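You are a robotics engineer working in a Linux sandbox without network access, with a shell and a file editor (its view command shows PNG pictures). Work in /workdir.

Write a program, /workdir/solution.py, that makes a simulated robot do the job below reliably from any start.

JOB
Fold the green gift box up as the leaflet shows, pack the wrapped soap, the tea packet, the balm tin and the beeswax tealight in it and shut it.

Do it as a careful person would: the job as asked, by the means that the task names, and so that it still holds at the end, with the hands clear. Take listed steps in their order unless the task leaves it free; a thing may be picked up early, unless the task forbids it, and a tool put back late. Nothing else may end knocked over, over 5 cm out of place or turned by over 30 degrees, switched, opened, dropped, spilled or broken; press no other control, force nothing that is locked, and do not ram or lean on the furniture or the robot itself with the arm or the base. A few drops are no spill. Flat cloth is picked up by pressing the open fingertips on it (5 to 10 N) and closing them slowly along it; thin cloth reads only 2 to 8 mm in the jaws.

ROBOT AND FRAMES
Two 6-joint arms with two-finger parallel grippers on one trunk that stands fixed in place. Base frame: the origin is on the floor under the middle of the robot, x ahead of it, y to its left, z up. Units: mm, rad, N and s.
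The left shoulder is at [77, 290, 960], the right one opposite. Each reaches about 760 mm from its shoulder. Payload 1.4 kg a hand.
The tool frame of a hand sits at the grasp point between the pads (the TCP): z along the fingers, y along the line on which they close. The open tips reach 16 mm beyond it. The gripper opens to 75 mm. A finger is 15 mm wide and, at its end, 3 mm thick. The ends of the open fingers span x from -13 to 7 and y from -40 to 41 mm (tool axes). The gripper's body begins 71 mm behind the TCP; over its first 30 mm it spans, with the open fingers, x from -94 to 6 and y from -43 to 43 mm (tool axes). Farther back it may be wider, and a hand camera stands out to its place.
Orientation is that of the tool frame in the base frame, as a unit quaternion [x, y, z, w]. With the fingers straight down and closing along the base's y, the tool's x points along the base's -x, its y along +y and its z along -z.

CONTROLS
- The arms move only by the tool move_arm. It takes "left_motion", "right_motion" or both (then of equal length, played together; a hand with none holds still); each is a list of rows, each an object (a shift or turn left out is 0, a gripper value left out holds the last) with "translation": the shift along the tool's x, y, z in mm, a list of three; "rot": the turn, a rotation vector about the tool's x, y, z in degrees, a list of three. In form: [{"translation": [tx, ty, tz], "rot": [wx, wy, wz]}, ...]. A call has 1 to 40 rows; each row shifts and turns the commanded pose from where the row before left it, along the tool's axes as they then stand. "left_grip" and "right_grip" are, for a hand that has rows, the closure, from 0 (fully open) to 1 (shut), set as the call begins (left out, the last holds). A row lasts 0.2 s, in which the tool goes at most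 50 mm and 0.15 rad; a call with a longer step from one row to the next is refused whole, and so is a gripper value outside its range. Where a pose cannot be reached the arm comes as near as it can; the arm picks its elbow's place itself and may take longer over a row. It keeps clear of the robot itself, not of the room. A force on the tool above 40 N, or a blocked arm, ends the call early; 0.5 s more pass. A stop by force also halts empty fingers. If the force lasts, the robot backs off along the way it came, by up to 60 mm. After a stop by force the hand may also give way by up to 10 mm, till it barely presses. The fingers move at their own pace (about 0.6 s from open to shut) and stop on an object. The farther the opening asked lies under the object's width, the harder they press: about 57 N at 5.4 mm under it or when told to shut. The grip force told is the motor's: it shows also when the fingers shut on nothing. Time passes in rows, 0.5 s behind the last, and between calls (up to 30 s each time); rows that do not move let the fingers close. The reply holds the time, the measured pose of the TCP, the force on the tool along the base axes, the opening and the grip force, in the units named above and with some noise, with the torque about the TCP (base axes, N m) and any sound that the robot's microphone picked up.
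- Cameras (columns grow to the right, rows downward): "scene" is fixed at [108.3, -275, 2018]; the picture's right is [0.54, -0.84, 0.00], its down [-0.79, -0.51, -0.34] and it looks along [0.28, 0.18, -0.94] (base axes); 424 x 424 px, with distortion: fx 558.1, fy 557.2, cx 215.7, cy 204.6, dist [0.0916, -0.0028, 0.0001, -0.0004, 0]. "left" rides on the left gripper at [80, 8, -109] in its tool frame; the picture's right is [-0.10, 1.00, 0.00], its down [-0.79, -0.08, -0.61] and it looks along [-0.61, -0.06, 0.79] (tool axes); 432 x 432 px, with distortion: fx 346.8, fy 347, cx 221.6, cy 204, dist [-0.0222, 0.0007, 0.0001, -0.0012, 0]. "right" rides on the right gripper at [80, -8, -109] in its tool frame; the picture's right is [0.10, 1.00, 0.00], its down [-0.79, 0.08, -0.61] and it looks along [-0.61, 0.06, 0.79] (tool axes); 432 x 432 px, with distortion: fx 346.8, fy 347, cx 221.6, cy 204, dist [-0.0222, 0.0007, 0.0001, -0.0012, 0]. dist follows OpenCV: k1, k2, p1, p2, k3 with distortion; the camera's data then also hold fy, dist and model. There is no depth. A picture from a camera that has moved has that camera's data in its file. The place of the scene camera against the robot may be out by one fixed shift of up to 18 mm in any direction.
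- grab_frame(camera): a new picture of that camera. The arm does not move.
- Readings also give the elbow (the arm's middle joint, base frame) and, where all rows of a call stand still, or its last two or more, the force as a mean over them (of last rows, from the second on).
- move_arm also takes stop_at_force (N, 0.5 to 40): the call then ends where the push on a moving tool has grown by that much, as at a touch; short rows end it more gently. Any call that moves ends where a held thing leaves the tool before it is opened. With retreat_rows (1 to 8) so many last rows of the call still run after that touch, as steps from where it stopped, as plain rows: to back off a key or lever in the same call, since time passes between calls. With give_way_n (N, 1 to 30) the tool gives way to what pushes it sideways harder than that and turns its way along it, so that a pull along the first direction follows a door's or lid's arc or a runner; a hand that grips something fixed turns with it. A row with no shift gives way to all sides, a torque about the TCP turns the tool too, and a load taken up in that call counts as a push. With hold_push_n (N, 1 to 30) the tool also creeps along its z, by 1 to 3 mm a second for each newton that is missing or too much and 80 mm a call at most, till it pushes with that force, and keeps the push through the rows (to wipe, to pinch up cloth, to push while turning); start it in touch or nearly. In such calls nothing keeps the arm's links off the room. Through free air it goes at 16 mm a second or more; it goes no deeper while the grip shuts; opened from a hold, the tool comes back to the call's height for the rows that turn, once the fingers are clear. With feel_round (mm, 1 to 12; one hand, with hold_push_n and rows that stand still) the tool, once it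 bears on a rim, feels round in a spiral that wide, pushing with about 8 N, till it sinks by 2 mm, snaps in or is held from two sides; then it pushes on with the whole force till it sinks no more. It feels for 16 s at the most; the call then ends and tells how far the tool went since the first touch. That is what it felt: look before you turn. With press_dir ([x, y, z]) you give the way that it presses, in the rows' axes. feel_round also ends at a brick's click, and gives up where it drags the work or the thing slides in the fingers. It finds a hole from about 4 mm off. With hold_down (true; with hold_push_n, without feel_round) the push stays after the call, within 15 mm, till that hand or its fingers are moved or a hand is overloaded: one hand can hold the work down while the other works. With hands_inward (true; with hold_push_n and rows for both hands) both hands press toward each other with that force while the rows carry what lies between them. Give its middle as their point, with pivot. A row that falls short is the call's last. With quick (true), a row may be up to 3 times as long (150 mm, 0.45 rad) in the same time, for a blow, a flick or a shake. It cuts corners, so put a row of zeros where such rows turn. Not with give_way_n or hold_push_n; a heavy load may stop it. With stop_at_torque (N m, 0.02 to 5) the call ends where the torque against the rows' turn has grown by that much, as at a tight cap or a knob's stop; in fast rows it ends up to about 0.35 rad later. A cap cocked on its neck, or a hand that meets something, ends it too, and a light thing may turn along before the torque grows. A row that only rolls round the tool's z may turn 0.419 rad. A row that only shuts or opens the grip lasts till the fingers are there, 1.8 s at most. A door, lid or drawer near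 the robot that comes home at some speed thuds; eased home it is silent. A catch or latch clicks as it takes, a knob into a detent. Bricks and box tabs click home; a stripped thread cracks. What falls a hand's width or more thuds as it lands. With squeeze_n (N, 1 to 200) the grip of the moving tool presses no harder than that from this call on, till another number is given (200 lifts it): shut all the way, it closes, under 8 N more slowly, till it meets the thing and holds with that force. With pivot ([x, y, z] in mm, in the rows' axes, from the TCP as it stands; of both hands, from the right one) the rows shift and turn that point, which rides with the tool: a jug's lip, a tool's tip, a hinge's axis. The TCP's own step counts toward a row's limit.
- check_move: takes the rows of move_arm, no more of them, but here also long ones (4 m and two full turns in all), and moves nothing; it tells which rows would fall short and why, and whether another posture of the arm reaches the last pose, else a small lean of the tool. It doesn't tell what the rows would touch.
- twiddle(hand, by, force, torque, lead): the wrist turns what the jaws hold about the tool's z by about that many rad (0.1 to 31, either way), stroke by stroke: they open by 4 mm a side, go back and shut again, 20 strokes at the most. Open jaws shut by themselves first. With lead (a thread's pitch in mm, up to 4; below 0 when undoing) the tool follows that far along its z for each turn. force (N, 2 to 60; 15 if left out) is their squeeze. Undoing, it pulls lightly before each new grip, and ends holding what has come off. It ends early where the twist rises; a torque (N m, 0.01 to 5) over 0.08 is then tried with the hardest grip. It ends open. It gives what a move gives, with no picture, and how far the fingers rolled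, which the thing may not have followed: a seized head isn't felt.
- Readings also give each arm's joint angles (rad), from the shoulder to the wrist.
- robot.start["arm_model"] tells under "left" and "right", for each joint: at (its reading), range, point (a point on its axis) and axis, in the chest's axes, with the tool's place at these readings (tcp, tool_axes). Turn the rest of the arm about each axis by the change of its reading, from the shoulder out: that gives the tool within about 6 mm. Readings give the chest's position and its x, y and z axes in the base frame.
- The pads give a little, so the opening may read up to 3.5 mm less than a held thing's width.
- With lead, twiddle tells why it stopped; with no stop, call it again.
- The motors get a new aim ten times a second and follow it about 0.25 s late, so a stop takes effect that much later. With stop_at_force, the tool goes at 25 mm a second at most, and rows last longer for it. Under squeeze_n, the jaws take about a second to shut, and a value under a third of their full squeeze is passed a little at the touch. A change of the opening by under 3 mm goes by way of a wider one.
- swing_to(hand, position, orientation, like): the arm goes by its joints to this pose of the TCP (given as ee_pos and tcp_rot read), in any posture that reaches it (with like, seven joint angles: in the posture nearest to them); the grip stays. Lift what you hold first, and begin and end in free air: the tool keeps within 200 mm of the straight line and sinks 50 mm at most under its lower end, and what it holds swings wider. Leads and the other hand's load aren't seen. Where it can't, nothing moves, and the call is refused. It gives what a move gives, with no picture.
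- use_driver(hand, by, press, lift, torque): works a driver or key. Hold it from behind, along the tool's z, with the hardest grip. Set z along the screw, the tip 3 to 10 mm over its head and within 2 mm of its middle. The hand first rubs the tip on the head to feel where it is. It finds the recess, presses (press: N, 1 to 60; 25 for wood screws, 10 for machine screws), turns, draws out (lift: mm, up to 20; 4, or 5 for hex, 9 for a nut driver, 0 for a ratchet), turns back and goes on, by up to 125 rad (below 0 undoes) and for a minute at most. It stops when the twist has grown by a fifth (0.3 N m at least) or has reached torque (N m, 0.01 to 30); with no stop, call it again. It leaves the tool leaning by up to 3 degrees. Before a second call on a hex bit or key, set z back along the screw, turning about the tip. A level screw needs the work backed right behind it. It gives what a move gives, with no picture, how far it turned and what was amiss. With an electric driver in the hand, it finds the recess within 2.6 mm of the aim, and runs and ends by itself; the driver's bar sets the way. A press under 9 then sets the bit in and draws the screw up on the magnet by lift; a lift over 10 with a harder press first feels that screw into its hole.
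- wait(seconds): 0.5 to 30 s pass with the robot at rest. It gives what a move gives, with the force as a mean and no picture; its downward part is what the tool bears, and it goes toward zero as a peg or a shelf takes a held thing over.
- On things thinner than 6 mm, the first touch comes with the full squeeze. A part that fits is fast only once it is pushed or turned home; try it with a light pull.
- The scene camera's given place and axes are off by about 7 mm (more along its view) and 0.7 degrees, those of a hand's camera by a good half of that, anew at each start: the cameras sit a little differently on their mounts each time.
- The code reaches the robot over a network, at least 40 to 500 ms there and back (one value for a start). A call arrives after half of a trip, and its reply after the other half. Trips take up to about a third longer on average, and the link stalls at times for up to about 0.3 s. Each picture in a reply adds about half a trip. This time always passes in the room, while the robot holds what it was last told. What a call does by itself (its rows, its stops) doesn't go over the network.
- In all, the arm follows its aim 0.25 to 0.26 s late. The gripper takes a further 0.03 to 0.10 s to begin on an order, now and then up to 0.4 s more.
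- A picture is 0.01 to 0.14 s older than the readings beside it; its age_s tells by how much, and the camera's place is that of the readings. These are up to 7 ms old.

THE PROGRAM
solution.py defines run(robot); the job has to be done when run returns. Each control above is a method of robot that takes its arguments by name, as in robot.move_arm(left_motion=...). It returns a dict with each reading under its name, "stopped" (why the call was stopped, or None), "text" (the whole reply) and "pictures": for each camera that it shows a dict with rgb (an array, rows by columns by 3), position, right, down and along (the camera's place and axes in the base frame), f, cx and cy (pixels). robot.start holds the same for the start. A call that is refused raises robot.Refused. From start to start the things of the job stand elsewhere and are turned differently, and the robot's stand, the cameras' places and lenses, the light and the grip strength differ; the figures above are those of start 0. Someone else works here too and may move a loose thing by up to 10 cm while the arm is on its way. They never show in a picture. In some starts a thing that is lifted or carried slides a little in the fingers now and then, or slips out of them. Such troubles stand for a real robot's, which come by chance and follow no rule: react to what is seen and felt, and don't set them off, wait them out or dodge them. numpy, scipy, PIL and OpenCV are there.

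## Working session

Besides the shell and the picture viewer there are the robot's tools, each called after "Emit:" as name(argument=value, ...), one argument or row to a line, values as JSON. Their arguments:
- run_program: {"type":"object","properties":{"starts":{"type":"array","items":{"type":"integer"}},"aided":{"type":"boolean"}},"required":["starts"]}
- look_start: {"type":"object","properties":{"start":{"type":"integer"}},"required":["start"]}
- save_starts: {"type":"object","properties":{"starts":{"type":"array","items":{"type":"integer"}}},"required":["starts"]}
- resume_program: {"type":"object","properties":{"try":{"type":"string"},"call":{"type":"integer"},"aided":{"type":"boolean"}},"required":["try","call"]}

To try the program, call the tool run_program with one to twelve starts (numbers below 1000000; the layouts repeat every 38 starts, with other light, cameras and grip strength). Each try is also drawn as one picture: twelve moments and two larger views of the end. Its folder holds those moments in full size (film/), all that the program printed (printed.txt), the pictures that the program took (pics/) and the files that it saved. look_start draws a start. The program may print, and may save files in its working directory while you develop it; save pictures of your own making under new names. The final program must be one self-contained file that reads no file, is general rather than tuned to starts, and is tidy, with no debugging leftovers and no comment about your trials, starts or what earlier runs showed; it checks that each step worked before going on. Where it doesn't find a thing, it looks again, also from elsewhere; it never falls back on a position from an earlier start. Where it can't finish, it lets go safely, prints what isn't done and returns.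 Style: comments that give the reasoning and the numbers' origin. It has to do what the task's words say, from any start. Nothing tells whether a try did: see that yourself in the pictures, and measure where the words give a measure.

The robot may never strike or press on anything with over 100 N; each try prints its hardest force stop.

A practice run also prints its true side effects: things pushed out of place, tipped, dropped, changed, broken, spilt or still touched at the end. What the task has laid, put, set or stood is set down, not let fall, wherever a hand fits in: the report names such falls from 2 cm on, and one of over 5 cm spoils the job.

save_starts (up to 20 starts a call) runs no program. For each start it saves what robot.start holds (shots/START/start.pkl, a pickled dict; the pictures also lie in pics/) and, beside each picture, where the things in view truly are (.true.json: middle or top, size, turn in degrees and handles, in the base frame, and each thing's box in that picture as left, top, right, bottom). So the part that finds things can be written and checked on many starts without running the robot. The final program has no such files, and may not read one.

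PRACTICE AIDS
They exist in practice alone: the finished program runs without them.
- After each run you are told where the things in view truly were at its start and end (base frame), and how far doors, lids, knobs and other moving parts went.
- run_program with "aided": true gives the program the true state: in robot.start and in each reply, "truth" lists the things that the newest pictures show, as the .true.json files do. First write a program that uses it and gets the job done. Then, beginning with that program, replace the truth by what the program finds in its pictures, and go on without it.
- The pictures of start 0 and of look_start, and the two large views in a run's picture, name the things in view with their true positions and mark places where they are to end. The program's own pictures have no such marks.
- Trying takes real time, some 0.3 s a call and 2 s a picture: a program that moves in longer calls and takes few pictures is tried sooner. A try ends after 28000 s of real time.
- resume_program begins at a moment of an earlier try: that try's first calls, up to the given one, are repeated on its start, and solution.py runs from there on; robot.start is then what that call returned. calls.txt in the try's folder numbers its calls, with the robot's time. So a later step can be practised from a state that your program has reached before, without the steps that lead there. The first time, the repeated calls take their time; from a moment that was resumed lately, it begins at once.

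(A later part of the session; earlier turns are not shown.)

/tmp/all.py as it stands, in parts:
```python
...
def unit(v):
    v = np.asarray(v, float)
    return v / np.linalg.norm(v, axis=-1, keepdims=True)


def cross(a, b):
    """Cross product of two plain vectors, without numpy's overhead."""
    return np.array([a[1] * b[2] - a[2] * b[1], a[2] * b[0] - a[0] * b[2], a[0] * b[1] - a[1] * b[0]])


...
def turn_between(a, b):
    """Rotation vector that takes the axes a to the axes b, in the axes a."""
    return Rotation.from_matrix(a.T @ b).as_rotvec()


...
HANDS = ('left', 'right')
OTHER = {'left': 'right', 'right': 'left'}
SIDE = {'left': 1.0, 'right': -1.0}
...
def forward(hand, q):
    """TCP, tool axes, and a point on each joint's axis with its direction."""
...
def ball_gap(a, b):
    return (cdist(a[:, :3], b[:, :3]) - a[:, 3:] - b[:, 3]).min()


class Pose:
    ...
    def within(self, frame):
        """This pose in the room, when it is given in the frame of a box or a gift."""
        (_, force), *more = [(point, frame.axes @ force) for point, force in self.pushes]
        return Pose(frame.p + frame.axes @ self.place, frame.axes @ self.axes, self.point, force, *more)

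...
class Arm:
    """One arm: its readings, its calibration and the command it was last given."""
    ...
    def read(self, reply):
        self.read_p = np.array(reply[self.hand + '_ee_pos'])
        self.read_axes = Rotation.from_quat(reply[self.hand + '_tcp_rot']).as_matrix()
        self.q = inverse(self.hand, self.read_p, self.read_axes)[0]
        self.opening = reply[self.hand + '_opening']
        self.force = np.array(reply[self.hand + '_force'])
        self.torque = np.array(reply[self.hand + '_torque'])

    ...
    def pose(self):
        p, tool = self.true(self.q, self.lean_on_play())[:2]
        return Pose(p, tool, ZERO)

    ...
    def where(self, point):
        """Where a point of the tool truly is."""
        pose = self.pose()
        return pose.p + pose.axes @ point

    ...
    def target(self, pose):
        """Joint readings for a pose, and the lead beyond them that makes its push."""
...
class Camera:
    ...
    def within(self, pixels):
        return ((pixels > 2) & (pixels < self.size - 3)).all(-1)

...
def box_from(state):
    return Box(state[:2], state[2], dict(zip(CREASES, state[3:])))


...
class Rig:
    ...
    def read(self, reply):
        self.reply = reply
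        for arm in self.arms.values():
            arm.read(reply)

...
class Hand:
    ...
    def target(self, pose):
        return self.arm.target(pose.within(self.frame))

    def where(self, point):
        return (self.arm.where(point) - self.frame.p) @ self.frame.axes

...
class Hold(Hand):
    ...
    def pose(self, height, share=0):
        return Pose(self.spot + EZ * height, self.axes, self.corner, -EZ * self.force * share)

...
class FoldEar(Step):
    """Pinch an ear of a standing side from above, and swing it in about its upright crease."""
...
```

```bash
cd /workdir; cat src/k_carry.py src/l_job.py src/z_debug.py
```

```text
# ---------------------------------------------------------------- carrying the gifts

GRIP, GRIP_HEIGHT = np.array([-2, 0, 9.0]), 11.5  # the pads' point that holds a gift, and how high up
GRIP_LEANS = np.array([10, 0, -11, -22, -32, -40])  # at -22 the flared fingers stand straightest
GRIP_AXES = np.array([straddle(EX, 1, lean, 0) for lean in GRIP_LEANS])

# Places on the box's floor, in the order of packing. They leave room for the
# fingers in between, and for the wings and the flap along the walls.
BERTHS = {'tea packet': (-31, 32), 'soap': (-31, -21), 'balm tin': (38, 30), 'tealight': (38, -24)}
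FLOOR_LOW, FLOOR_HIGH = np.array([-72, -48]), np.array([72, 60])

Carry = namedtuple('Carry', 'score hand across pick_axes place_axes goal')


def is_packed(rig, gift):
    return (np.abs(rig.box.local(gift.p)[:2]) < (66, 50)).all() and gift.p[2] > TABLE


def loose_gifts(rig):
    return [gift for gift in rig.gifts.values() if not is_packed(rig, gift)]


def grips(rig, hand, gift, across, spare, walls):
    """For each lean, the best margin with which a hand holds a gift where it lies, and the tool's axes for that.

    The jaws close across the gift or along it, and open by spare (mm) beyond it.
    """
    arm = rig.arms[hand]
    turns = range(0, 360, 20) if gift.round else (90 * across, 90 * across + 180)
    axes = np.array([spin(gift.yaw + yaw) @ GRIP_AXES for yaw in turns])
    p = gift.p + EZ * GRIP_HEIGHT - axes @ GRIP
    _, slack, points, _ = arm.solve(p, axes)
    slack = np.minimum(slack, arm.solve(p + EZ * 70, axes)[1])
    balls = arm.balls(p, axes, points, min(2 * gift.half[across] + spare, JAWS))
    gaps = walls.query(balls[..., :3], distance_upper_bound=55)[0]
    body = np.nonzero(~ENDS)[0]
    gaps[..., body] = np.minimum(gaps[..., body], balls[..., body, 2] - TABLE - 3)
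    # The balls overstate the thin fingertips by about 4 mm.
    others = [other for other in rig.gifts.values() if other.name != gift.name]
    margins = np.min([(slack - 0.08) * 120, (gaps - balls[..., 3]).min(-1), rig.clearance(balls, others) + 4], 0)
    best = (worth(margins) + np.minimum(slack, 0.6)).argmax(0)
    return margins[best, range(len(best))], axes[best, range(len(best))]


def plan_carries(rig, gift, goals):
    """The best way to carry a gift to each of some goals. It stays level, so the hand keeps its lean."""
    cloud = rig.box.cloud()
    walls = cKDTree(np.vstack([cloud[cloud[:, 2] > TABLE + 8], ZERO]))
    carries = [Carry(NO_PLAN.score, None, 0, None, None, goal) for goal in goals]
    for hand, across in product(HANDS, range(2 - gift.round)):
        picks, pick_axes = grips(rig, hand, gift, across, 24, walls)
        costs = 0.08 * np.abs(GRIP_LEANS + 11) + 4 * rig.tried[gift.name, hand, across]
        for k, goal in enumerate(goals):
            if (worth(picks) - costs).max() > carries[k].score:
                places, place_axes = grips(rig, hand, goal, across, 8, walls)
                scores = worth(np.minimum(picks, places)) + 0.1 * worth(np.maximum(picks, places)) - costs
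                lean = scores.argmax()
                if scores[lean] > carries[k].score:
                    carries[k] = Carry(scores[lean], hand, across, pick_axes[lean], place_axes[lean], goal)
    return carries


def gap_to_gifts(rig, gift):
    outline = gift.corners()[:24]
    return min([other.side_distance(outline).min() for other in rig.gifts.values() if other.name != gift.name], default=99)


def plan_packing(rig, gift):
    """The best carry to the gift's berth, or a little beside it if the others have not landed on theirs."""
    carries = []
    shifts = list(product((0, -5, 5), repeat=2))
    goals = [Gift(gift.name, rig.box.at(*np.add(BERTHS[gift.name], shift), CARD), rig.box.yaw) for shift in shifts]
    for shift, carry in zip(shifts, plan_carries(rig, gift, goals)):
        outline = rig.box.local(carry.goal.corners())[:, :2]
        margin = min(gap_to_gifts(rig, carry.goal) - 4, (outline - FLOOR_LOW).min(), (FLOOR_HIGH - outline).min())
        carries.append(carry._replace(score=carry.score + min(margin, 3) - 0.1 * np.hypot(*shift)))
    return max(carries, key=lambda carry: carry.score)


def park(rig, name, keep_off, to_pack=False):
    """Set a gift down on free table, well off some points; with to_pack, where it is easy to pack from."""
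    for _ in range(3):
        gift, nearest = rig.gifts[name], cKDTree(np.vstack([keep_off, ground_of([rig.box])])[:, :2])
        spots = table_grid((rig.room.near + 45, rig.room.right + 45), (640, 520), 35).reshape(-1, 3)
        spots = [Gift(name, spot) for spot, away in zip(spots, nearest.query(spots[:, :2])[0])
                 if away > 65 and rig.room.distance(spot[None])[0] > 60]
        values = {spot: 0.1 * min(nearest.query(spot.p[:2])[0], 110 if to_pack else 170) + 0.3 * min(gap_to_gifts(rig, spot), 45)
                  - 0.015 * np.linalg.norm(spot.p - gift.p) for spot in spots if gap_to_gifts(rig, spot) > 22}
        options = []
        for spot in sorted(values, key=values.get, reverse=True)[:40]:
            goals = [Gift(name, spot.p, yaw) for yaw in range(0, 1 if gift.round else 180, 30)]
            for carry in plan_carries(rig, gift, goals):
                if carry.score > WORST:
                    options.append((min(carry.score, 8) + values[spot], carry))
        options = sorted(options, key=lambda option: -option[0])
        if to_pack:
            options = [(value + 2 * min(plan_packing(rig, carry.goal).score, 0), carry) for value, carry in options[:40]]
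        if not options:
            raise Trouble('there is no way to move the ' + name)
        if carry_gift(rig, max(options, key=lambda option: option[0])[1]):
            return


def carry_gift(rig, carry):
    """Take a gift to its goal and see it there. False if it was not where it had been."""
    goal, name = carry.goal, carry.goal.name
    hand, gift, width = Hand(rig, carry.hand), rig.gifts[name], 2 * goal.half[carry.across]
    dbg('carry', name, '%.0f' % carry.score, carry.hand, carry.across, gift.p[:2], '->', goal.p[:2], round(goal.yaw))  #DBG

    def taking(lift):
        return Pose(gift.p + EZ * (GRIP_HEIGHT + lift), axes, GRIP)

    axes = carry.pick_axes
    rig.travel({**HOME, carry.hand: taking(55)}, {carry.hand: min(width + 24, JAWS)})
    seen = note_gift(rig, name, [rig.snap(carry.hand)], gift.p, 18)
    twist = wrap(seen.yaw - gift.yaw, 180) * (not gift.round) if seen else 0
    if not seen or abs(twist) > 15:
        seek_gift(rig, name, gift.p)
        return False
    gift, axes = seen, spin(twist) @ axes
    hand.glide(taking(25))
    hand.settle(taking(22))
    hand.glide(taking(0), 6)
    hand.settle(taking(0), 2, 2)
    hand.play([taking(0)] * 7, 0, squeeze_n=20)
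    dbg_gift(rig, name, 'gripped %.1f' % hand.arm.opening, hand.where(GRIP))  #DBG
    if abs(hand.arm.opening - width + 1) > 5:
        rig.tried[name, carry.hand, carry.across] += 1
        rig.let_go()
        seek_gift(rig, name, gift.p)
        return False
    # The jaws have centred the gift between them; the other two ways it stays as it lay.
    pose = hand.arm.pose()
    foot = (gift.p - pose.p) @ pose.axes * [1, 0, 1]
    hand.arm.load = (rig.gifts.pop(name).corners() - gift.p) @ pose.axes + foot
    place_axes = carry.place_axes @ axes.T @ pose.axes

    def setting(lift):
        return Pose(goal.p + EZ * lift, place_axes, foot)

    try:
        hand.play([taking(lift) for lift in (4, 12, 24, 38)])
        rig.travel({carry.hand: setting(72 if goal.p[2] > TABLE else 35)})
        if goal.p[2] > TABLE:
            hand.settle(setting(68), 2.5)
        hand.glide(setting(26), 10)
        hand.settle(setting(24))
        hand.glide(setting(0), 5)
        hand.settle(setting(-1.5), 2, 2)
    except Trouble as trouble:
        print('Carrying the %s: %s' % (name, trouble))
        last = hand.where(foot)
        put_down(rig, hand, foot)
        seek_gift(rig, name, last * [1, 1, 0] + EZ * TABLE)
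        return False
    dbg_gift(rig, name, 'down %.1f' % hand.arm.opening, hand.where(foot))  #DBG
    hand.play([setting(-1)] * 4, min(width + 8, JAWS), squeeze_n=200)
    hand.arm.load = np.zeros((0, 3))
    hand.untrim()
    hand.play([setting(lift) for lift in (3, 9, 18, 30, 45, 60, 75)])
    rig.gifts[name] = goal
    if not note_gift(rig, name, [rig.snap(carry.hand)], goal.p, 18):
        seek_gift(rig, name, goal.p)
    dbg_gift(rig, name, 'left', rig.gifts[name].p)  #DBG
    return True


def put_down(rig, hand, foot):
    """After a mishap: lower what the hand may still hold till it rests, and let go."""
    if hand.arm.opening > 25:
        start = hand.arm.pose()
        try:
            hand.glide(start.moved(EZ * (TABLE - hand.where(foot)[2])), 6)
        except Trouble:
            pass  # it has come to rest on something
    hand.arm.load = np.zeros((0, 3))
    rig.let_go()

# ---------------------------------------------------------------- the job

MOST_TRIES = 6


def next_fold(box, tried):
    """The leaflet's next step that the box still needs before it is packed, or None."""
    def short(name, wanted, enough):
        return box.bend(name) < (wanted if tried[name] < 2 else enough)

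    def farther(name, angle):
        return angle + 4 * min(tried[name], 2)

    if not is_locked(box):
        for mark in '+-':
            # A side cannot go past the upright once its ears are in.
            side, ears = 'side' + mark, max(box.angles['front ear' + mark], box.angles['back ear' + mark])
            if ears < 35 and short(side, 82, 72):
                lever = box.angles[side] < 7 and tried[side] % 3 == 2
                return Lever(box, side) if lever else Overfold(box, side, farther(side, 152))
        for ear in ('front ear+', 'front ear-'):
            if short(ear, 75, 60):
                return FoldEar(box, ear, farther(ear, 150))
    for ear in ('back ear+', 'back ear-'):
        if box.angles['back'] < 25 and short(ear, 85, 76):
            return FoldEar(box, ear, farther(ear, 165))
    if not is_locked(box):
        if box.angles['front'] < 25 and short('top', 70, 55):
            return Overfold(box, 'top', farther('top', 155))
        return Overfold(box, 'front', farther('front', 90)) if box.angles['front'] < 35 else RollIn(box)
    if box.angles['back'] < 25:
        for wing in ('wing+', 'wing-'):
            if short(wing, 84, 78):
                return Lever(box, wing) if box.angles[wing] < 9 else Overfold(box, wing, farther(wing, 158))
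        if short('flap', 45, 25):
            return Lever(box, 'flap')
    return StandBack(box) if box.angles['back'] < 33 else None


def steps_from(step):
    """A step and those that should follow it."""
    steps, box, tried = [step], step.box, Counter()
    while not isinstance(steps[-1], Shut) and len(steps) < 20:
        box = box.bent(steps[-1].result)
        tried[steps[-1].name] = 2 * (not isinstance(steps[-1], Lever))
        steps.append(next_fold(box, tried) or Shut(box))
    return steps


def make_room(rig, step):
    """Plan a step; if it does not fit, move the gifts that are in its way, or the box."""
    for shifts in range(3):
        plan = step.plan(rig, [rig.box], loose_gifts(rig))
        dbg('plan', step.label, '%.0f' % plan.score, plan[1:4])  #DBG
        if plan.score > GOOD:
            break
        free = step.plan(rig, [rig.box], [])
        if free.score <= GOOD and shifts < 2:
            place, score = best_place(rig, steps_from(step), max(free.score + 3, WORST))
            if score > free.score:
                shift_box(rig, place)
                free = step.plan(rig, [rig.box], [])
        for gift in loose_gifts(rig):
            if free.hand and gift_gaps(free.balls, gift).min() < 3:
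                park(rig, gift.name, free.balls[free.balls[..., 2] - free.balls[..., 3] < TABLE + 40][:, :3])
    else:
        plan = step.plan(rig, [rig.box], loose_gifts(rig))
    if plan.score < WORST:
        raise Trouble('there is no room for the hands at the ' + step.name)
    return plan


def work(rig, step):
    """Do a step, and see what came of it."""
    if rig.tried[step.name] >= MOST_TRIES:
        raise GiveUp('the %s does not stay folded' % step.name)
    plan = make_room(rig, step)
    rig.tried.update([step.name, (step.label, plan.hand, plan.way)])
    rig.expected = step.result
    step.perform(rig, plan)
    check_box(rig, step.result)


def pack(rig, name):
    carry = plan_packing(rig, rig.gifts[name])
    dbg('pack', name, '%.0f' % carry.score)  #DBG
    rig.tried[name] += 1
    if rig.tried[name] > MOST_TRIES:
        raise GiveUp('the %s does not get into the box' % name)
    if carry.score > GOOD or carry.score > WORST and rig.tried[name] > 2:
        carry_gift(rig, carry)
    else:
        park(rig, name, np.zeros((0, 3)), to_pack=True)


def is_shut(box):
    return box.angles['back'] > 84 and box.angles['back'] + box.angles['lid'] > 175 and box.angles['flap'] > 75


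def advance(rig):
    """Do the next thing that the job needs. False when there is none."""
    dbg_save(rig)  #DBG
    if is_shut(rig.box):
        return False
    fold = next_fold(rig.box, rig.tried)
    waiting = [name for name in BERTHS if not is_packed(rig, rig.gifts[name])]
    if fold:
        work(rig, fold)
    elif waiting:
        pack(rig, waiting[0])
    else:
        work(rig, Shut(rig.box))
    return True


def recover(rig):
    """Get the hands clear, and find out how things now stand."""
    rig.let_go()
    check_box(rig, rig.expected)
    for name in GIFT_SHAPES:
        if name not in rig.gifts:
            seek_gift(rig, name)


def do_job(rig):
    mishaps, shaken = 0, False
    while True:
        try:
            if shaken:
                recover(rig)
            shaken, rig.expected = False, {}
            if not advance(rig):
                return
        except Trouble as trouble:
            print('Trouble:', trouble)
            mishaps, shaken = mishaps + 1, True
            if mishaps > 12:
                raise GiveUp(trouble) from None


def run(robot):
    rig = Rig(robot)
    try:
        get_bearings(rig)
        do_job(rig)
        print('The box is folded, packed and shut.')
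    except (Trouble, GiveUp) as reason:
        print('Not done:', reason)
        rig.let_go()
    try:
        rig.travel(HOME)
    except Trouble as trouble:
        print('The hands stay where they are:', trouble)

# ---- debugging only
TRUE = {'left side': 'side-', 'right side': 'side+', 'left front ear': 'front ear-', 'right front ear': 'front ear+', 'left back ear': 'back ear-', 'right back ear': 'back ear+',
        'front wall': 'front', 'wall top': 'top', 'inner wall': 'inner', 'back wall': 'back', 'lid': 'lid', 'lid flap': 'flap', 'left lid wing': 'wing-', 'right lid wing': 'wing+',
        'green gift box': 'box', 'wrapped soap': 'soap', 'beeswax tealight': 'tealight'}
LOG = dict(n=0, move=0, snaps=[], states={}, fits=[], truth={}, t0=time.process_time(), lines=[], moves=[])


def dbg(*a):
    line = ' '.join(str(x) for x in (LOG['n'],) + a).replace('np.float64', '')
    LOG['lines'].append(line)
    if not line.split(' ', 1)[1].startswith('  '):
        print(line)


def truth_angles(names=None):
    T = LOG['truth']
    return ' '.join('%s %.0f' % (n, T[n]['now']) for n in (names or CREASES) if n in T and (names or abs(T[n]['now']) > 2))


def dbg_at(rig, text, *names):
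    dbg('  ' + text, '|', truth_angles(names))


def dbg_gift(rig, name, text, p):
    t = LOG['truth'].get(name)
    dbg('  %s %s' % (name, text), p, '|', t and (t['centre'], t['yaw'], t['tilt']))


def dbg_box(rig, box, spread, share):
    T = LOG['truth']
    LOG['fits'].append(dict(n=LOG['n'], guess=box_state(rig.box), expected=dict(rig.expected), fit=box_state(box), share=share, truth=dict(T)))
    err = ''
    if 'box' in T:
        err = 'off %s %.0f ' % ((box.p - T['box']['centre'])[:2].round(), wrap(box.yaw - T['box']['yaw']))
        err += ' '.join('%s=%.0f' % (n, T[n]['now']) for n in CREASES if n in T and abs(T[n]['now'] - box.angles[n]) > 3)
    shown = [n for n in CREASES if n in rig.expected or abs(box.angles[n] - rig.box.angles[n]) > 4]
    dbg('box %.2f' % share, box.p[:2].round(), '%.0f' % box.yaw, ' '.join('%s %.0f' % (n, box.angles[n]) for n in shown), '|', err)


def dbg_state(rig):
    return dict(n=LOG['move'], errors={h: a.errors.copy() for h, a in rig.arms.items()}, cams={h: {k: v for k, v in vars(c).items() if k != 'arm'} for h, c in rig.cameras.items()},
                room=(rig.room.near, rig.room.right, rig.room.heights.astype(np.int16)), box=rig.box and box_state(rig.box), gifts={n: (g.p, g.yaw) for n, g in rig.gifts.items()}, tried=dict(rig.tried))


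def dbg_save(rig):
    LOG['states'][LOG['move']] = dbg_state(rig)
    dbg('  state', LOG['move'], 'cpu %.0f' % (time.process_time() - LOG['t0']))
    dbg_dump()


def dbg_dump():
    pickle.dump(LOG, open('log.pkl', 'wb'))
    open('lines.txt', 'w').write('\n'.join(LOG['lines']) + '\n')


def dbg_restore(robot, S):
    rig = Rig.__new__(Rig)
    rig.robot, rig.reply, rig.arms, rig.cameras = robot, robot.start, {h: Arm(h, robot.start) for h in HANDS}, {}
    for h in HANDS:
        rig.arms[h].errors = S['errors'][h]
        rig.cameras[h] = Camera.__new__(Camera)
        vars(rig.cameras[h]).update(S['cams'][h], arm=rig.arms[h])
    rig.room = Room()
    rig.room.near, rig.room.right = S['room'][:2]
    rig.room.set_heights(S['room'][2].astype(float))
    rig.box, rig.gifts, rig.tried, rig.expected = box_from(S['box']), {n: Gift(n, *g) for n, g in S['gifts'].items()}, Counter(S['tried']), {}
    return rig


class Spy:
    def __init__(self, robot):
        self.robot, self.start, self.Refused = robot, robot.start, robot.Refused

    def __getattr__(self, name):
        def call(**k):
            r = getattr(self.robot, name)(**k)
            LOG['n'] += 1
            if name != 'grab_frame':
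                LOG['move'] = LOG['n']
                LOG['moves'].append((LOG['n'], {k: v for k, v in r.items() if k not in ('pictures', 'truth', 'text')}))
            LOG['truth'].update({TRUE.get(n, n): t for t in r.get('truth', []) for n in [t['name'].replace('green gift box ', '')]})
            for x in r['text'].split('\n'):
                if 'heard' in x or 'out of reach' in x:
                    dbg('  ' + x[:150])
            if r.get('stopped'):
                dbg('stopped', r['stopped'][:120])
            return r
        return call


plain_snap, plain_run = Rig.snap, run


def spy_snap(rig, hand):
    view = plain_snap(rig, hand)
    LOG['snaps'].append(dict(n=LOG['n'], hand=hand, opening=view.opening, play=view.play, in_the_way=view.in_the_way, truth=dict(LOG['truth'])))
    return view


Rig.snap = spy_snap


def run(robot):
    robot = Spy(robot)
    try:
        if RESUME:
            import base64, zlib
            S = pickle.loads(zlib.decompress(base64.b64decode(RESUME)))
            LOG['n'] = LOG['move'] = S['n']
            rig = dbg_restore(robot, S)
            rig.recover_commands(HANDS)
            try:
                do_job(rig)
                print('done')
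            except GiveUp as e:
                print('Not done', e)
                rig.let_go()
            rig.travel(HOME)
        else:
            plain_run(robot)
    except StopHere:
        pass
    finally:
        dbg('end', truth_angles(), 'cpu %.0f' % (time.process_time() - LOG['t0']))
        dbg_dump()


class StopHere(Exception):
    pass


plain_advance = advance


def advance(rig):
    LOG['steps'] = LOG.get('steps', 0) + 1
    if LOG['steps'] > MAX_STEPS:
        dbg_save(rig)
        raise StopHere
    return plain_advance(rig)
```

```bash
cd /workdir; cat /tmp/lib.py; cat solution.py | tail -70; python3 - <<'E'
import pickle,glob
D=[]
for f in sorted(glob.glob('runs/057_start*/probe.pkl')):
    d=pickle.load(open(f,'rb')); print(f,len(d)); D+=d
for s in D[:400]:
    if 'short' in s[3]: print(s[0],s[1],s[3][:400]); 
    if sum('short' in t[3] for t in D[:D.index(s)+1] ) >5: break
E
```

```text
import os;os.environ['OMP_NUM_THREADS']='1'
import sys,glob,json,pickle,time
from PIL import Image
for f in sorted(glob.glob('/workdir/src/[a-y]_*.py')): exec(compile(open(f).read(),f,'exec'))
np.set_printoptions(precision=2,suppress=True,linewidth=200)
def grid(ims,cols,out='/tmp/m.png'):
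    h=max(i.shape[0] for i in ims);w=max(i.shape[1] for i in ims)
    W=np.zeros((h*((len(ims)+cols-1)//cols),w*cols,3),np.uint8)
    for k,i in enumerate(ims): W[(k//cols)*h:(k//cols)*h+i.shape[0],(k%cols)*w:(k%cols)*w+i.shape[1]]=i
    Image.fromarray(W).save(out)
def oldviews(run,start=None):
    L=pickle.load(open(f'/workdir/runs/{run}/log.pkl','rb'))
    st=dict(L[0]['r'],pictures=L[0]['pics']) if start is None else pickle.load(open(f'/workdir/shots/{start}/start.pkl','rb'))
    A={h:Arm(h,st) for h in HANDS};V=[];C={h:Camera(A[h],st['pictures'][h]) for h in HANDS}
    for l in L[1:]:
        if 'left_ee_pos' in l['r']:
            for h in HANDS: A[h].read(l['r']);A[h].command=l['qc'][h]
        h=l['tag'][5:]
        if h in HANDS: v=View(C[h],l['pics'][h],A[OTHER[h]].balls_now());v.n=l['n'];v.truth={t['name']:t for t in l['r'].get('truth',[])};V.append(v)
    return A,V
def overlay(v,box,k=1):
    im=v.rgb.copy();im[v.unknown>0]=im[v.unknown>0]*.6+[0,0,90];im=cv2.resize(im.astype(np.uint8),None,fx=k,fy=k,interpolation=cv2.INTER_CUBIC)
    for n,p in PLATES.items():
        P=box.on(n,p.corners+EZ*CARD)
        if ((P-v.p)@v.axes[:,2]).min()>20: cv2.polylines(im,[(((v.project(P)+.5)*k-.5)*8).astype(np.int32)],True,(255,0,255),1,cv2.LINE_AA,3)
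    return im[::-1,::-1]
        self.aim, self.way = target[:6], np.where(stuck, np.sign(error), self.way)
        wanted = self.q + target[6:] + lead - np.clip(lead, -LAG, LAG) + 0.8 * error + LAG * self.way
        self.trim = np.where(stuck, wanted, self.command) - self.aim - target[6:] - (LAG + PLAY) * self.way

    def joint_line(self, start, goal):
        """Targets along a straight line of the joints, as fast as rows may go, easing in at the end."""
        poses = [forward(self.hand, q)[:2] for q in np.linspace(start, goal, 9)]
        pace = max(max(np.linalg.norm(a[0] - b[0]) / 40, np.linalg.norm(turn_between(a[1], b[1])) / 0.125)
                   for a, b in zip(poses, poses[1:]))
        count = int(8 * pace) + 1
        return [np.r_[start + (goal - start) * k / (count + 0.4), np.zeros(6)]
                for k in [*range(1, count + 1), count + 0.3, count + 0.4]]

    def rows(self, targets):
        """Rows for move_arm. Each joint is led by its friction's lag, the way it is going."""
        rows = []
        p0, tool0 = forward(self.hand, self.command)[:2]
        for target in targets:
            self.way = np.clip(self.way + (target[:6] - self.aim) / 0.002, -1, 1)
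            self.aim = target[:6]
            command = np.clip(self.aim + (LAG + PLAY) * self.way + self.trim + target[6:], Q_MIN + 0.03, Q_MAX - 0.03)
            while True:
                p, tool = forward(self.hand, command)[:2]
                rotation = turn_between(tool0, tool)
                excess = max(np.linalg.norm(p - p0) / 49, np.linalg.norm(rotation) / 0.147)
                if excess <= 1:
                    break
                command = self.command + (command - self.command) * 0.98 / excess
            rows.append({'translation': (tool0.T @ (p - p0)).tolist(), 'rot': (rotation / DEG).tolist()})
            self.command, p0, tool0 = command, p, tool
        return rows

def run(robot):
    A={h:Arm(h,robot.start) for h in HANDS};rng=np.random.default_rng(int(abs(robot.start['left_ee_pos'][0]*1000+robot.start['right_ee_pos'][1]*10)))
    def down(lean,toward,roll): return spin(toward) @ turn(EY * (180 - lean) * DEG) @ spin(roll)
    home={h:inverse(h,np.array([290,330*SIDE[h],960.]),down(5,0,0))[0] for h in HANDS}
    op=0 if rng.random()<.6 else 75
    k={h+'_motion':A[h].rows(A[h].joint_line(A[h].aim,home[h])) for h in HANDS};n=max(map(len,k.values()))
    robot.move_arm(**{a:b+[{'translation':[0,0,0],'rot':[0,0,0]}]*(n-len(b)) for a,b in k.items()},left_grip=1-op/75,right_grip=1-op/75)
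    q0={h:A[h].command for h in HANDS}
    def balls(h,q):
        p,t,pts,_=forward(h,q);b=A[h].balls(p,t,pts,op)
        return np.vstack([b,np.c_[np.linspace(pts[1],pts[2],6),[40]*6]])
    def sample(h,c,body):
        while True:
            p=(np.array([rng.uniform(60,260),SIDE[h]*rng.uniform(-150,450),rng.uniform(735,1000)]) if body else np.r_[c+rng.normal(0,55,2),735+rng.exponential(45)])
            q,reach=inverse(h,p,down(rng.uniform(0,65),rng.uniform(0,360),rng.uniform(0,360)))[:2]
            if reach>.05 and (q>Q_MIN+.06).all() and (q<Q_MAX-.06).all(): return q
    D=[];t0=time.time()
    while len(D)<260 and time.time()-t0<270:
        body=rng.random()<.25;c=np.array([rng.uniform(260,520),rng.uniform(-250,250)])
        q1={h:sample(h,c+[0,rng.uniform(0,60)*SIDE[h]],False) for h in HANDS}
        if body:
            h=HANDS[rng.integers(2)];q1=dict(q0);q1[h]=sample(h,c,True);fs=np.r_[blend(0,.4,6),blend(.4,1,34)];at=lambda h,f:q0[h]+(q1[h]-q0[h])*f
        else:
            # one arm gets there first, or both together
            lead={h:rng.choice([1,1,1.6]) for h in HANDS};at=lambda h,f:q0[h]+(q1[h]-q0[h])*min(1,f*lead[h])
            F=np.linspace(0,1,31);g=np.array([ball_gap(balls('left',at('left',f)),balls('right',at('right',f))) for f in F])
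            if g.min()>70: continue
            a=F[max(1,np.argmax(g<130)-1)];b=F[np.argmax(g<-15)] if g.min()<-15 else 1;fs=np.r_[blend(0,a,8),blend(a,b,32)]
        Q={h:[at(h,f) for f in fs] for h in HANDS};k={}
        for h in HANDS:
            p0,t0_=forward(h,q0[h])[:2];rows=[]
            for q in Q[h]:
                p,t=forward(h,q)[:2];rows.append({'translation':(t0_.T@(p-p0)).tolist(),'rot':(turn_between(t0_,t)/DEG).tolist()});p0,t0_=p,t
            k[h+'_motion']=rows
        try: text=robot.check_move(**k)['text']
        except robot.Refused as e: text='refused '+str(e)
        D.append((op,body,np.array([Q[h] for h in HANDS]),text))
    pickle.dump(D,open('probe.pkl','wb'));print(len(D))
runs/057_start0/probe.pkl 242
runs/057_start1/probe.pkl 260
runs/057_start10/probe.pkl 260
runs/057_start12/probe.pkl 224
runs/057_start2/probe.pkl 260
runs/057_start3/probe.pkl 235
runs/057_start4/probe.pkl 260
runs/057_start5/probe.pkl 260
runs/057_start6/probe.pkl 231
runs/057_start7/probe.pkl 260
runs/057_start8/probe.pkl 260
runs/057_start9/probe.pkl 260
75 True left hand would fall short: row 38, 39, 40 (row 38: the arm would meet the robot's body; short by 7.0 mm and 0.017 rad; no clear posture reaches the last pose from here; it does with the tool turned by [-0.244, 0.367, 0.279] rad about the base axes)Traceback (most recent call last):
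  File "<stdin>", line 7, in <module>
ValueError: The truth value of an array with more than one element is ambiguous. Use a.any() or a.all()
```

```bash
mkdir -p /tmp/col; cd /workdir; cat > /tmp/col/prep.py <<'E'
exec(open('/tmp/lib.py').read())
import re
D=[]
for f in sorted(glob.glob('/workdir/runs/057_start*/probe.pkl')): D+=pickle.load(open(f,'rb'))
def frames(h,q):
    p,t,pts,ax=forward(h,q);s=SIDE[h]
    def fr(o,z,y): 
        z=unit(z);return np.c_[np.cross(y,z),y*s,z,o]
    y=ax[1]
    pitch=pts[4]-pts[3]
    # upper arm, forearm, cuff, wrist housing (after swing), tool
    return np.array([fr(pts[1],pts[2]-pts[1],y),fr(pts[2],pts[3]-pts[2],y),fr(pts[3],pitch,y),np.c_[t[:,0],t[:,1]*s,t[:,2],p]])
S=[]
for op,body,Q,text in D:
    ev=[(m[0],int(m[1]),m[2]) for m in re.findall(r'(left|right) hand would fall short: row [^(]*\(row (\d+): ([^;)]*)',text)]
    if 'refused' in text: continue
    k=min([e[1] for e in ev],default=41);why=[e for e in ev if e[1]==k]
    kind='free' if not ev else 'arm' if any('other arm' in e[2] for e in why) else 'body' if any('body' in e[2] for e in why) else 'x'
    if kind=='x': print(text[:150])
    S.append(dict(op=op,body=body,k=k-1,kind=kind,who=[e[0] for e in why],Q=Q,F=np.array([[frames(h,q) for q in Q[i]] for i,h in enumerate(HANDS)],np.float32)))
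pickle.dump(S,open('/tmp/col/S.pkl','wb'));print(Counter((s['kind'],s['body'],tuple(s['who'])) for s in S))
E
python3 /tmp/col/prep.py | tail -12
cat > /tmp/col/a.py <<'E'
exec(open('/tmp/lib.py').read())
S=pickle.load(open('/tmp/col/S.pkl','rb'))
names=['palm']*4+['motor']*4+['cam']+['stalk']*4+(['fing']*6+['flare']*7+['rail']*4)*2+['wrist']*3+['fore']*7+['upper']*6
def balls(h,q,op):
    p,t,pts,_=forward(h,q);b=Arm.balls(type('A',(),dict(hand=h)),p,t,pts,op)
    return np.vstack([b,np.c_[np.linspace(pts[1],pts[2],6),[40]*6]])
R={}
for s in S:
    if s['kind']=='arm':
        k=s['k'];a,b=(balls(h,(s['Q'][i][k]+s['Q'][i][k-1])/2,s['op']) for i,h in enumerate(HANDS))
        G=cdist(a[:,:3],b[:,:3])-a[:,3:]-b[:,3];i,j=np.unravel_index(G.argmin(),G.shape)
        R.setdefault(tuple(sorted((names[i],names[j]))),[]).append(G.min())
for k in sorted(R): print(k,len(R[k]),np.percentile(R[k],[0,10,50,90,100]).round())
E
python3 /tmp/col/a.py
```

```text
Counter({('free', False, ()): 1437, ('free', True, ()): 391, ('arm', False, ('left',)): 305, ('arm', False, ('right',)): 268, ('body', True, ('right',)): 218, ('body', True, ('left',)): 210, ('body', False, ('right',)): 84, ('body', False, ('left',)): 82, ('arm', False, ('left', 'right')): 17})
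('cam', 'cam') 3 [ 1.  4. 18. 34. 38.]
('cam', 'fing') 5 [-27. -13.   7.  20.  28.]
('cam', 'flare') 10 [ 1.  2. 16. 34. 50.]
('cam', 'fore') 4 [-5. -1. 10. 14. 15.]
('cam', 'motor') 24 [-16. -14.   4.  40.  59.]
('cam', 'palm') 1 [13. 13. 13. 13. 13.]
('cam', 'rail') 21 [-11.  -2.  19.  45.  62.]
('cam', 'stalk') 4 [-18. -16.  -8.  -0.   1.]
('cam', 'wrist') 35 [-7. -2. 15. 48. 62.]
('fing', 'fing') 4 [-10.  -9.  -6.   1.   5.]
('fing', 'flare') 12 [-14. -10.  13.  19.  21.]
('fing', 'fore') 2 [12. 13. 17. 21. 21.]
('fing', 'motor') 3 [-6. -2. 18. 46. 53.]
('fing', 'palm') 4 [13. 14. 18. 29. 33.]
('fing', 'rail') 33 [-21. -12.   2.  34.  39.]
('fing', 'wrist') 7 [ 6.  6. 25. 36. 36.]
('flare', 'flare') 6 [-16. -11.   3.  27.  34.]
('flare', 'fore') 9 [ 4.  6. 10. 35. 56.]
('flare', 'motor') 11 [-13. -13.  13.  27.  45.]
('flare', 'palm') 12 [-17. -12.   1.  35.  39.]
('flare', 'rail') 102 [-24.  -9.  15.  40.  59.]
('flare', 'stalk') 1 [3. 3. 3. 3. 3.]
('flare', 'wrist') 30 [ 4.  9. 40. 62. 67.]
('fore', 'fore') 4 [17. 22. 39. 52. 56.]
('fore', 'palm') 1 [39. 39. 39. 39. 39.]
('fore', 'rail') 24 [-11.  -6.  14.  50.  55.]
('fore', 'upper') 2 [21. 22. 26. 30. 30.]
('fore', 'wrist') 11 [17. 28. 38. 59. 74.]
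('motor', 'rail') 11 [-16.  -2.  19.  40.  42.]
('palm', 'palm') 1 [50. 50. 50. 50. 50.]
('palm', 'rail') 19 [-29. -17.   0.  47.  68.]
('palm', 'wrist') 16 [11. 18. 38. 62. 64.]
('rail', 'rail') 80 [-30. -10.  14.  45.  56.]
('rail', 'stalk') 3 [-10.  -9.  -2.   2.   2.]
('rail', 'wrist') 71 [-10.   6.  42.  58.  69.]
('stalk', 'stalk') 1 [-7. -7. -7. -7. -7.]
('wrist', 'wrist') 3 [54. 56. 63. 65. 66.]
```

```bash
cd /workdir; cat > /tmp/col/fit.py <<'E'
import os;os.environ['OMP_NUM_THREADS']='1'
import pickle,numpy as np,sys
np.set_printoptions(precision=0,suppress=True,linewidth=200)
S=pickle.load(open('/tmp/col/S.pkl','rb'))
X=[];Y=[];OP=[]
for s in S:
    if s['body']: continue
    F=s['F'];k=min(s['k'],40)
    rows=[r for r in range(max(k-2,0),k)]+[r for r in range(8,k-2,4)]
    for r in rows: X.append(F[:,r]);Y.append(1);OP.append(s['op'])
    if s['kind']=='arm': X.append(F[:,k]);Y.append(-1);OP.append(s['op'])
X=np.array(X);Y=np.array(Y);OP=np.array(OP);W=np.where(Y<0,2.,1.)
rng=np.random.default_rng(int(sys.argv[1]))
init=[(0,0,0,264,40),(0,0,0,150,40),(1,-50,0,20,40),(1,-40,0,100,40),(1,-20,0,170,40),(1,0,0,240,40),(2,0,0,30,45),(2,0,0,74,45),
 (3,-44,0,-166,45),(3,-44,0,-125,45),(3,-44,30,-80,40),(3,-44,-30,-80,40),(3,-44,0,-40,35),(3,-10,0,-10,25),(3,80,8,-109,30),(3,30,0,-105,25),(3,-20,30,-30,20),(3,-20,-30,-30,20),(3,-75,0,-70,30),(3,-10,0,-70,30)]
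L=np.array([i[0] for i in init]);P=np.array([i[1:] for i in init],float)+rng.normal(0,4,(len(init),4))
def gaps(X,P):
    C=np.einsum('nhbij,bj->nhbi',X[:,:,L],np.c_[P[:,:3],np.ones(len(P))].astype(np.float32))
    d=C[:,0,:,None]-C[:,1,None];n=np.linalg.norm(d,axis=-1)
    return d,n,n-P[:,3,None]-P[:,3]
keep=gaps(X,P)[2].min((1,2))<70;X,Y,OP,W=X[keep],Y[keep],OP[keep],W[keep];print(len(Y),(Y<0).sum())
m=v=0;N=2500
for it in range(N):
    b=rng.choice(len(Y),400);x,y=X[b],Y[b];T=max(1,5*(1-it/N*1.3));sc=max(2,8*(1-it/N*1.3))
    d,n,G=gaps(x,P);g=G.min((1,2));w=np.exp(-(G-g[:,None,None])/T);w/=w.sum((1,2),keepdims=True)
    dl=-y*W[b]/(1+np.exp(np.clip(y*g/sc,-30,30)));w=w*dl[:,None,None];u=d/n[...,None]*w[...,None]
    gr=np.zeros_like(P);gr[:,3]=-w.sum((0,1))-w.sum((0,2))
    gr[:,:3]=np.einsum('nbi,nbij->bj',u.sum(2),x[:,0][:,L][...,:3])-np.einsum('nbi,nbij->bj',u.sum(1),x[:,1][:,L][...,:3])
    m=.9*m+.1*gr;v=.99*v+.01*gr**2;P-=(1.2*(1-it/N)+.02)*m/(np.sqrt(v/(1-.99**(it+1)))+.05)
g=gaps(X,P)[2].min((1,2))
print(np.c_[L,P]);print('hit',np.percentile(g[Y<0],[0,10,50,90,97,100]),'free',np.percentile(g[Y>0],[0,1,3,10]),'wrong',(g*Y<0).sum())
for o in (0,75): print(o,np.percentile(g[(Y<0)&(OP==o)],[10,50,90]))
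pickle.dump((L,P),open(f'/tmp/col/P{sys.argv[1]}.pkl','wb'))
E
time (python3 /tmp/col/fit.py 0 > /tmp/col/o0 & python3 /tmp/col/fit.py 1 > /tmp/col/o1; wait); paste /tmp/col/o0 /tmp/col/o1
```

```text
13235 590	12753 590
[[   0.    1.   17.  274.   20.]	[[   0.   43.  -44.  332.   22.]
 [   0.   53.  -26.  189.   34.]	 [   0.   46.  -26.  191.   32.]
 [   1.  -52.   -3.   10.   21.]	 [   1.  -48.  -53.   37.   28.]
 [   1.  -54.  -87.   91.   17.]	 [   1.  -72.  -93.  100.    8.]
 [   1.  -27.  -32.  274.   10.]	 [   1.  -28.  -39.  278.    8.]
 [   1.  -19.   37.  236.  -27.]	 [   1.   -0.   43.  237.  -20.]
 [   2.   15.   36.    8.  -25.]	 [   2.  -85.  -13.   71.   18.]
 [   2.  -84.  -12.   76.   19.]	 [   2.   15.   54.   59.   -4.]
 [   3.  -62.  -33. -175.    7.]	 [   3.  -97.   17. -148.    9.]
 [   3.  -23.   15.  -59.  -22.]	 [   3.  -22.   14.  -54.   -4.]
 [   3.  -99.   30.  -94.    7.]	 [   3. -116.   10.  -63.    6.]
 [   3.  -17.  -58.  -79.    8.]	 [   3.   -9.  -59.  -87.    7.]
 [   3.  -22.   14.  -60.  -25.]	 [   3.  -31.   13.  -55.  -24.]
 [   3.  -18.  -31.    6.    8.]	 [   3.  -18.  -32.    7.    7.]
 [   3.   85.    8. -136.   12.]	 [   3.   86.    5. -134.   11.]
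 [   3.   42.   -1.  -97.    9.]	 [   3.  -21.  -30. -167.    7.]
 [   3.  -23.   12.  -55.  -26.]	 [   3.  -49.   74.  -67.    6.]
 [   3.  -86.  -43.  -32.    8.]	 [   3.  -88.  -46.  -30.    7.]
 [   3.  -82.  -54.  -87.    5.]	 [   3.  -74.  -58.  -89.    8.]
 [   3.  -24.   15.  -60.  -26.]]	 [   3.    3.    5.  -35.   -2.]]
hit [-20.  -7.   5.  20.  30.  48.] free [-35. -10.  -4.   3.] wrong 1182	hit [-20.  -5.   6.  20.  27.  45.] free [-33.  -9.  -4.   3.] wrong 1146
0 [-7.  4. 20.]	0 [-6.  4. 18.]
75 [-6.  6. 20.]	75 [-5.  7. 21.]
real	0m52.930s
user	1m37.430s
sys	0m1.766s
```

```bash
cd /workdir; cat > /tmp/col/b.py <<'E'
exec(open('/tmp/lib.py').read())
S=pickle.load(open('/tmp/col/S.pkl','rb'))
def balls(h,q,op):
    p,t,pts,_=forward(h,q);b=Arm.balls(type('A',(),dict(hand=h)),p,t,pts,op)
    return np.vstack([b,np.c_[np.linspace(pts[1],pts[2],6),[40]*6]])
C=[s for s in S if s['kind']=='arm']
for who in ('left','right'):
  for d in (-3,-1,0,1,3,40):
    g=[]
    for s in C:
        if s['who']==[who]:
            i=HANDS.index(who);k=s['k'];g.append(ball_gap(balls(who,s['Q'][i][k],s['op']),balls(OTHER[who],s['Q'][1-i][np.clip(k+d,0,39)],s['op'])))
    print(who,d,np.percentile(g,[0,10,50,90,100]).round(),np.std(g).round(1))
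print(np.percentile([s['k'] for s in C],[0,10,30,50,70,90,100]))
g=[min(ball_gap(balls('left',s['Q'][0][k],s['op']),balls('right',s['Q'][1][k],s['op'])) for k in range(10,40,3)) for s in S if s['kind']=='free' and not s['body']]
print('free',np.percentile(g,[0,1,5,10,25,50,90,100]).round())
D=[]
for f in sorted(glob.glob('/workdir/runs/057_start*/probe.pkl')): D+=pickle.load(open(f,'rb'))
for t in [d[3] for d in D if 'other arm' in d[3]][:6]: print(t[:330])
E
python3 /tmp/col/b.py
```

```text
left -3 [-25.  -9.  20.  52.  78.] 23.0
left -1 [-29. -11.  16.  47.  73.] 21.9
left 0 [-31. -11.  16.  46.  71.] 21.7
left 1 [-31. -11.  14.  45.  69.] 21.6
left 3 [-31. -13.  12.  44.  66.] 21.7
left 40 [-31. -19.   2.  42. 103.] 24.4
right -3 [-28.  -8.  18.  50.  76.] 22.2
right -1 [-30.  -8.  17.  47.  66.] 21.3
right 0 [-30.  -8.  17.  47.  66.] 21.1
right 1 [-30.  -8.  16.  46.  66.] 21.0
right 3 [-30. -11.  14.  46.  66.] 21.0
right 40 [-39. -16.   8.  46. 109.] 23.3
[12. 18. 25. 29. 33. 37. 39.]
free [-34. -30. -22. -19. -14.  -4.  54.  73.]
left hand would fall short: row 17 (row 17: the arm would meet the other arm; short by 4.0 mm and 0.017 rad; another posture of the arm reaches the last pose)
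right hand would fall short: row 17 (row 17: the arm would meet the other arm; short by 15.0 mm and 0.052 rad; no clear posture reaches the last pose from here; it does wi
right hand would fall short: row 34, 35, 36, 37, 38, 39, 40 (row 34: the arm would meet the other arm; short by 4.0 mm and 0.017 rad; another posture of the arm reaches the last pose)
left hand would fall short: row 36 (row 36: the arm would meet the other arm; short by 3.0 mm and 0.017 rad; another posture of the arm reaches the last pose)
left hand would fall short: row 15 (row 15: the arm would meet the other arm; short by 5.0 mm and 0.052 rad; no clear posture reaches the last pose from here; it does with the tool turned by [-0.14, 0.209, 0.087] rad about the base axes)
right hand would fall short: row 15 (row 15: the arm would meet the other arm; short by 8.0 
left hand would fall short: row 21, 22, 23, 24, 25, 26, 27, 28, 29, 30, 31, 32, 33, 34, 35, 36, 37, 38, 39, 40 (row 21: the arm would meet the other arm; short by 3.0 mm and 0.0 rad; another posture of the arm reaches the last pose)
right hand would fall short: row 31, 32, 33, 34, 35, 36, 37, 38, 39, 40 (row 31: the arm would meet the other arm; short by 8.0 mm and 0.0 rad; another posture of the arm reaches the last pose)
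```

```bash
cd /workdir; cat > /tmp/col/c.py <<'E'
exec(open('/tmp/lib.py').read())
import re
def balls(h,q,op):
    p,t,pts,_=forward(h,q);b=Arm.balls(type('A',(),dict(hand=h)),p,t,pts,op)
    return np.vstack([b,np.c_[np.linspace(pts[1],pts[2],6),[40]*6]])
D=[]
for f in sorted(glob.glob('/workdir/runs/057_start*/probe.pkl')): D+=pickle.load(open(f,'rb'))
n=0;R=[]
for op,body,Q,text in D:
    if body or 'refused' in text: continue
    ev={m[0]:([int(x) for x in m[1].split(',')],m[2],float(m[3])) for m in re.findall(r'(left|right) hand would fall short: row ([^(]*)\(row \d+: ([^;)]*); short by ([\d.]+)',text)}
    if any('body' in e[1] for e in ev.values()): continue
    g=[ball_gap(balls('left',Q[0][k],op),balls('right',Q[1][k],op)) for k in range(40)]
    s=''.join('B' if all(k+1 in ev.get(h,[[]])[0] for h in HANDS) else 'l' if k+1 in ev.get('left',[[]])[0] else 'r' if k+1 in ev.get('right',[[]])[0] else '.' for k in range(40))
    R.append((g,s,[e[2] for e in ev.values()]))
    if ev and n<25: n+=1;k=min(e[0][0] for e in ev.values())-1;print(s,op,'%.0f %.0f'%(g[k],min(g)),[e[2] for e in ev.values()])
G=np.array([r[0] for r in R]);H=np.array([[c!='.' for c in r[1]] for r in R]);first=H&(H.cumsum(1)==1);alive=(H.cumsum(1)-H)==0
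for lo in range(-30,120,10):
    m=(G>=lo)&(G<lo+10);print(lo,m.sum(),'short %.3f'%H[m].mean(),'first %.3f'%first[m&alive].mean())
E
python3 /tmp/col/c.py; grep -h "out of reach" runs/056*/lines.txt | cut -c1-200
```

```text
................B....................... 75 39 -13 [4.0, 15.0]
.................................rrrrrrr 75 14 1 [4.0]
...................................l.... 75 2 -19 [3.0]
..............B......................... 75 14 -10 [5.0, 8.0]
....................llllllllllllllllllll 75 18 -6 [3.0]
..............................rrrrrrrrrr 75 10 -25 [8.0]
....................................llll 75 -5 -18 [4.0]
....................rr.................. 75 19 -18 [10.0]
.....................r.................. 75 56 -18 [3.0]
..............................rrrrrrrrrr 75 13 -18 [5.0]
.........................l.............. 75 32 -19 [3.0]
..................................llllll 75 -7 -19 [3.0]
...................................lllll 75 22 7 [3.0]
................lBl..................... 75 36 8 [5.0, 4.0]
...........................rrrrrrrrrrrrr 75 19 -28 [4.0]
....................................rrrr 75 -5 -16 [5.0]
...............Bl....................... 75 22 -1 [14.0, 5.0]
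....................rB.................. 75 31 -20 [3.0, 6.0]
.............................l.......... 75 19 -22 [4.0]
...........................r............ 75 17 -15 [5.0]
...............................lllllllll 75 -2 -24 [6.0]
........................r............... 75 33 -19 [5.0]
.....................................rrr 75 -7 -13 [8.0]
..................l..........ll....rrrrr 75 33 -20 [5.0, 4.0]
...........................rrrrrrrrrrrrr 75 7 -25 [5.0]
-30 1025 short 0.176 first 0.009
-20 3636 short 0.187 first 0.022
-10 4150 short 0.168 first 0.030
0 4371 short 0.167 first 0.030
10 4561 short 0.116 first 0.024
20 4275 short 0.090 first 0.019
30 4393 short 0.067 first 0.020
40 4392 short 0.038 first 0.014
50 4501 short 0.015 first 0.006
60 4594 short 0.004 first 0.003
70 4146 short 0.000 first 0.000
80 3776 short 0.000 first 0.000
90 3634 short 0.000 first 0.000
100 3515 short 0.000 first 0.000
110 3430 short 0.000 first 0.000
222   right hand out of reach, approached as far as the arm can: row 3 (row 3: the arm would meet the other arm; short by 10.0 mm and 0.0 rad)
225   left hand out of reach, approached as far as the arm can: row 3 (row 3: the arm would meet the other arm; short by 9.0 mm and 0.0 rad)
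327   right hand out of reach, approached as far as the arm can: row 15 (row 15: the arm would meet the other arm; short by 15.0 mm and 0.087 rad)
337   left hand out of reach, approached as far as the arm can: row 2 (row 2: the arm would meet the other arm; short by 9.0 mm and 0.0 rad)
```

```bash
cd /workdir; ls runs/056*/ ; grep -n -E "^ *(221|222|223|225|327|337)\b" runs/056*/calls.txt | cut -c1-300; grep -n -B3 -A4 "out of reach" runs/056*/lines.txt | cut -c1-160 | head -50; grep -l "out of reach" runs/*/printed.txt | head -20
```

```text
calls.txt
film
film.png
lines.txt
log.pkl
pics
printed.txt
solution.py
221:221 544.2 s grab_frame
222:222 545.9 s move_arm
223:223 546.9 s swing_to
225:225 550.3 s move_arm
327:327 756.2 s move_arm
337:337 783.3 s move_arm
91-219 box 0.83 [ 398. -156.] 13  | off [21.  4.] 0 back ear+=-1
92-219 plan Overfold side- -2 ('left', (-35, -1, 30, -10), ((45, -50, 3.0), 34))
93-221   confirm 0.69 [-2.   0.6  0. ] 0.3 96
94:222   right hand out of reach, approached as far as the arm can: row 3 (row 3: the arm would meet the other arm; short by 10.0 mm and 0.0 rad)
95:225   left hand out of reach, approached as far as the arm can: row 3 (row 3: the arm would meet the other arm; short by 9.0 mm and 0.0 rad)
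96-227   travel None gap 18 wanted 35
97-230 box 0.83 [ 397. -155.] 13 side- 2 front ear- -1 back ear- 2 | off [20.  5.] 0 back ear+=-1
98-230   state 228 cpu 132
99-230 plan Lever side- -2 ('left', (35, -1, 25), None)
--
140-326 box 0.87 [ 385. -155.] 13 side- 88 front ear- 83 | off [20.  5.] 0 back ear+=-1
141-326   state 324 cpu 143
142-326 plan FoldEar back ear+ 4 ('right', (1, 0, -30), ((0, 220, 3.0), 54))
143:327   right hand out of reach, approached as far as the arm can: row 15 (row 15: the arm would meet the other arm; short by 15.0 mm and 0.087 rad)
144-333 box 0.75 [ 384. -155.] 13 side+ 82 back ear+ -1 | off [19.  5.] 0 
145-333   state 331 cpu 145
146-333 plan FoldEar back ear+ 3 ('right', (1, 0, 10), ((0, 220, 3.0), 114))
147-333   travel None gap -19 wanted 33
148-333   travel right gap -27 wanted 33
149-336   confirm 0.78 [ 1.4 -0.4  0. ] -0.0 58
150:337   left hand out of reach, approached as far as the arm can: row 2 (row 2: the arm would meet the other arm; short by 9.0 mm and 0.0 rad)
151-342 box 0.80 [ 384. -155.] 13 side+ 83 back ear+ -1 | off [19.  5.] 0 
152-342   state 340 cpu 148
153-342 plan FoldEar back ear+ 1 ('right', (1, 0, 25), ((0, 220, 3.0), 173))
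154-344   confirm 0.74 [1.5 0.1 0. ] -0.1 48
runs/012_start19/printed.txt
runs/015_start4/printed.txt
runs/016_start30/printed.txt
runs/027_start19/printed.txt
runs/041_start19/printed.txt
runs/044_start19/printed.txt
runs/048_start19/printed.txt
```

```bash
cd /workdir; cat > /tmp/col/d.py <<'E'
exec(open('/tmp/lib.py').read())
L=pickle.load(open(glob.glob('/workdir/runs/056*/log.pkl')[0],'rb'))
S=L['states'][324];M=dict(L['moves']);box=box_from(S['box'])
st=FoldEar(box,'back ear+',165);goal=st.pose((1,0,-30),st.start,50).within(box)
for n in (327,328):
    a=Arm('right',M[n]);a.errors=S['errors']['right'];p=a.pose()
    print(n,M[n]['t'],p.p-goal.p,turn_between(goal.axes,p.axes),a.q-a.target(goal)[:6])
print(M[324]['t'])
E
python3 /tmp/col/d.py; grep -h "out of reach" runs/0{12,15,16,27,41,44,48}*/printed.txt | cut -c1-220 | head -20
```

```text
327 756.2 [-12.25 -23.14   7.52] [ 0.04  0.03 -0.13] [-0.05 -0.05  0.07  0.01 -0.03 -0.18]
328 757.2 [-11.84 -23.07   7.34] [ 0.04  0.03 -0.12] [-0.05 -0.05  0.07  0.01 -0.03 -0.17]
749.7
['left hand out of reach, approached as far as the arm can: row 4 (row 4: the arm would meet the other arm; short by 4.0 mm and 0.0 rad)']
["right hand out of reach, approached as far as the arm can: row 5 (row 5: the arm would meet the robot's body; short by 23.0 mm and 0.052 rad)"]
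['left hand out of reach, approached as far as the arm can: row 12 (row 12: the arm would meet the other arm; short by 3.0 mm and 0.017 rad)']
TROUBLE right hand out of reach, approached as far as the arm can: row 1 (row 1: the arm would meet the robot's body; short by 8.0 mm and 0.052 rad)
TROUBLE right hand out of reach, approached as far as the arm can: row 1 (row 1: the arm would meet the other arm; short by 8.0 mm and 0.017 rad)
TROUBLE right hand out of reach, approached as far as the arm can: row 1 (row 1: the arm would meet the other arm; short by 25.0 mm and 0.122 rad)
TROUBLE right hand out of reach, approached as far as the arm can: row 1 (row 1: the arm would meet the other arm; short by 32.0 mm and 0.087 rad)
```

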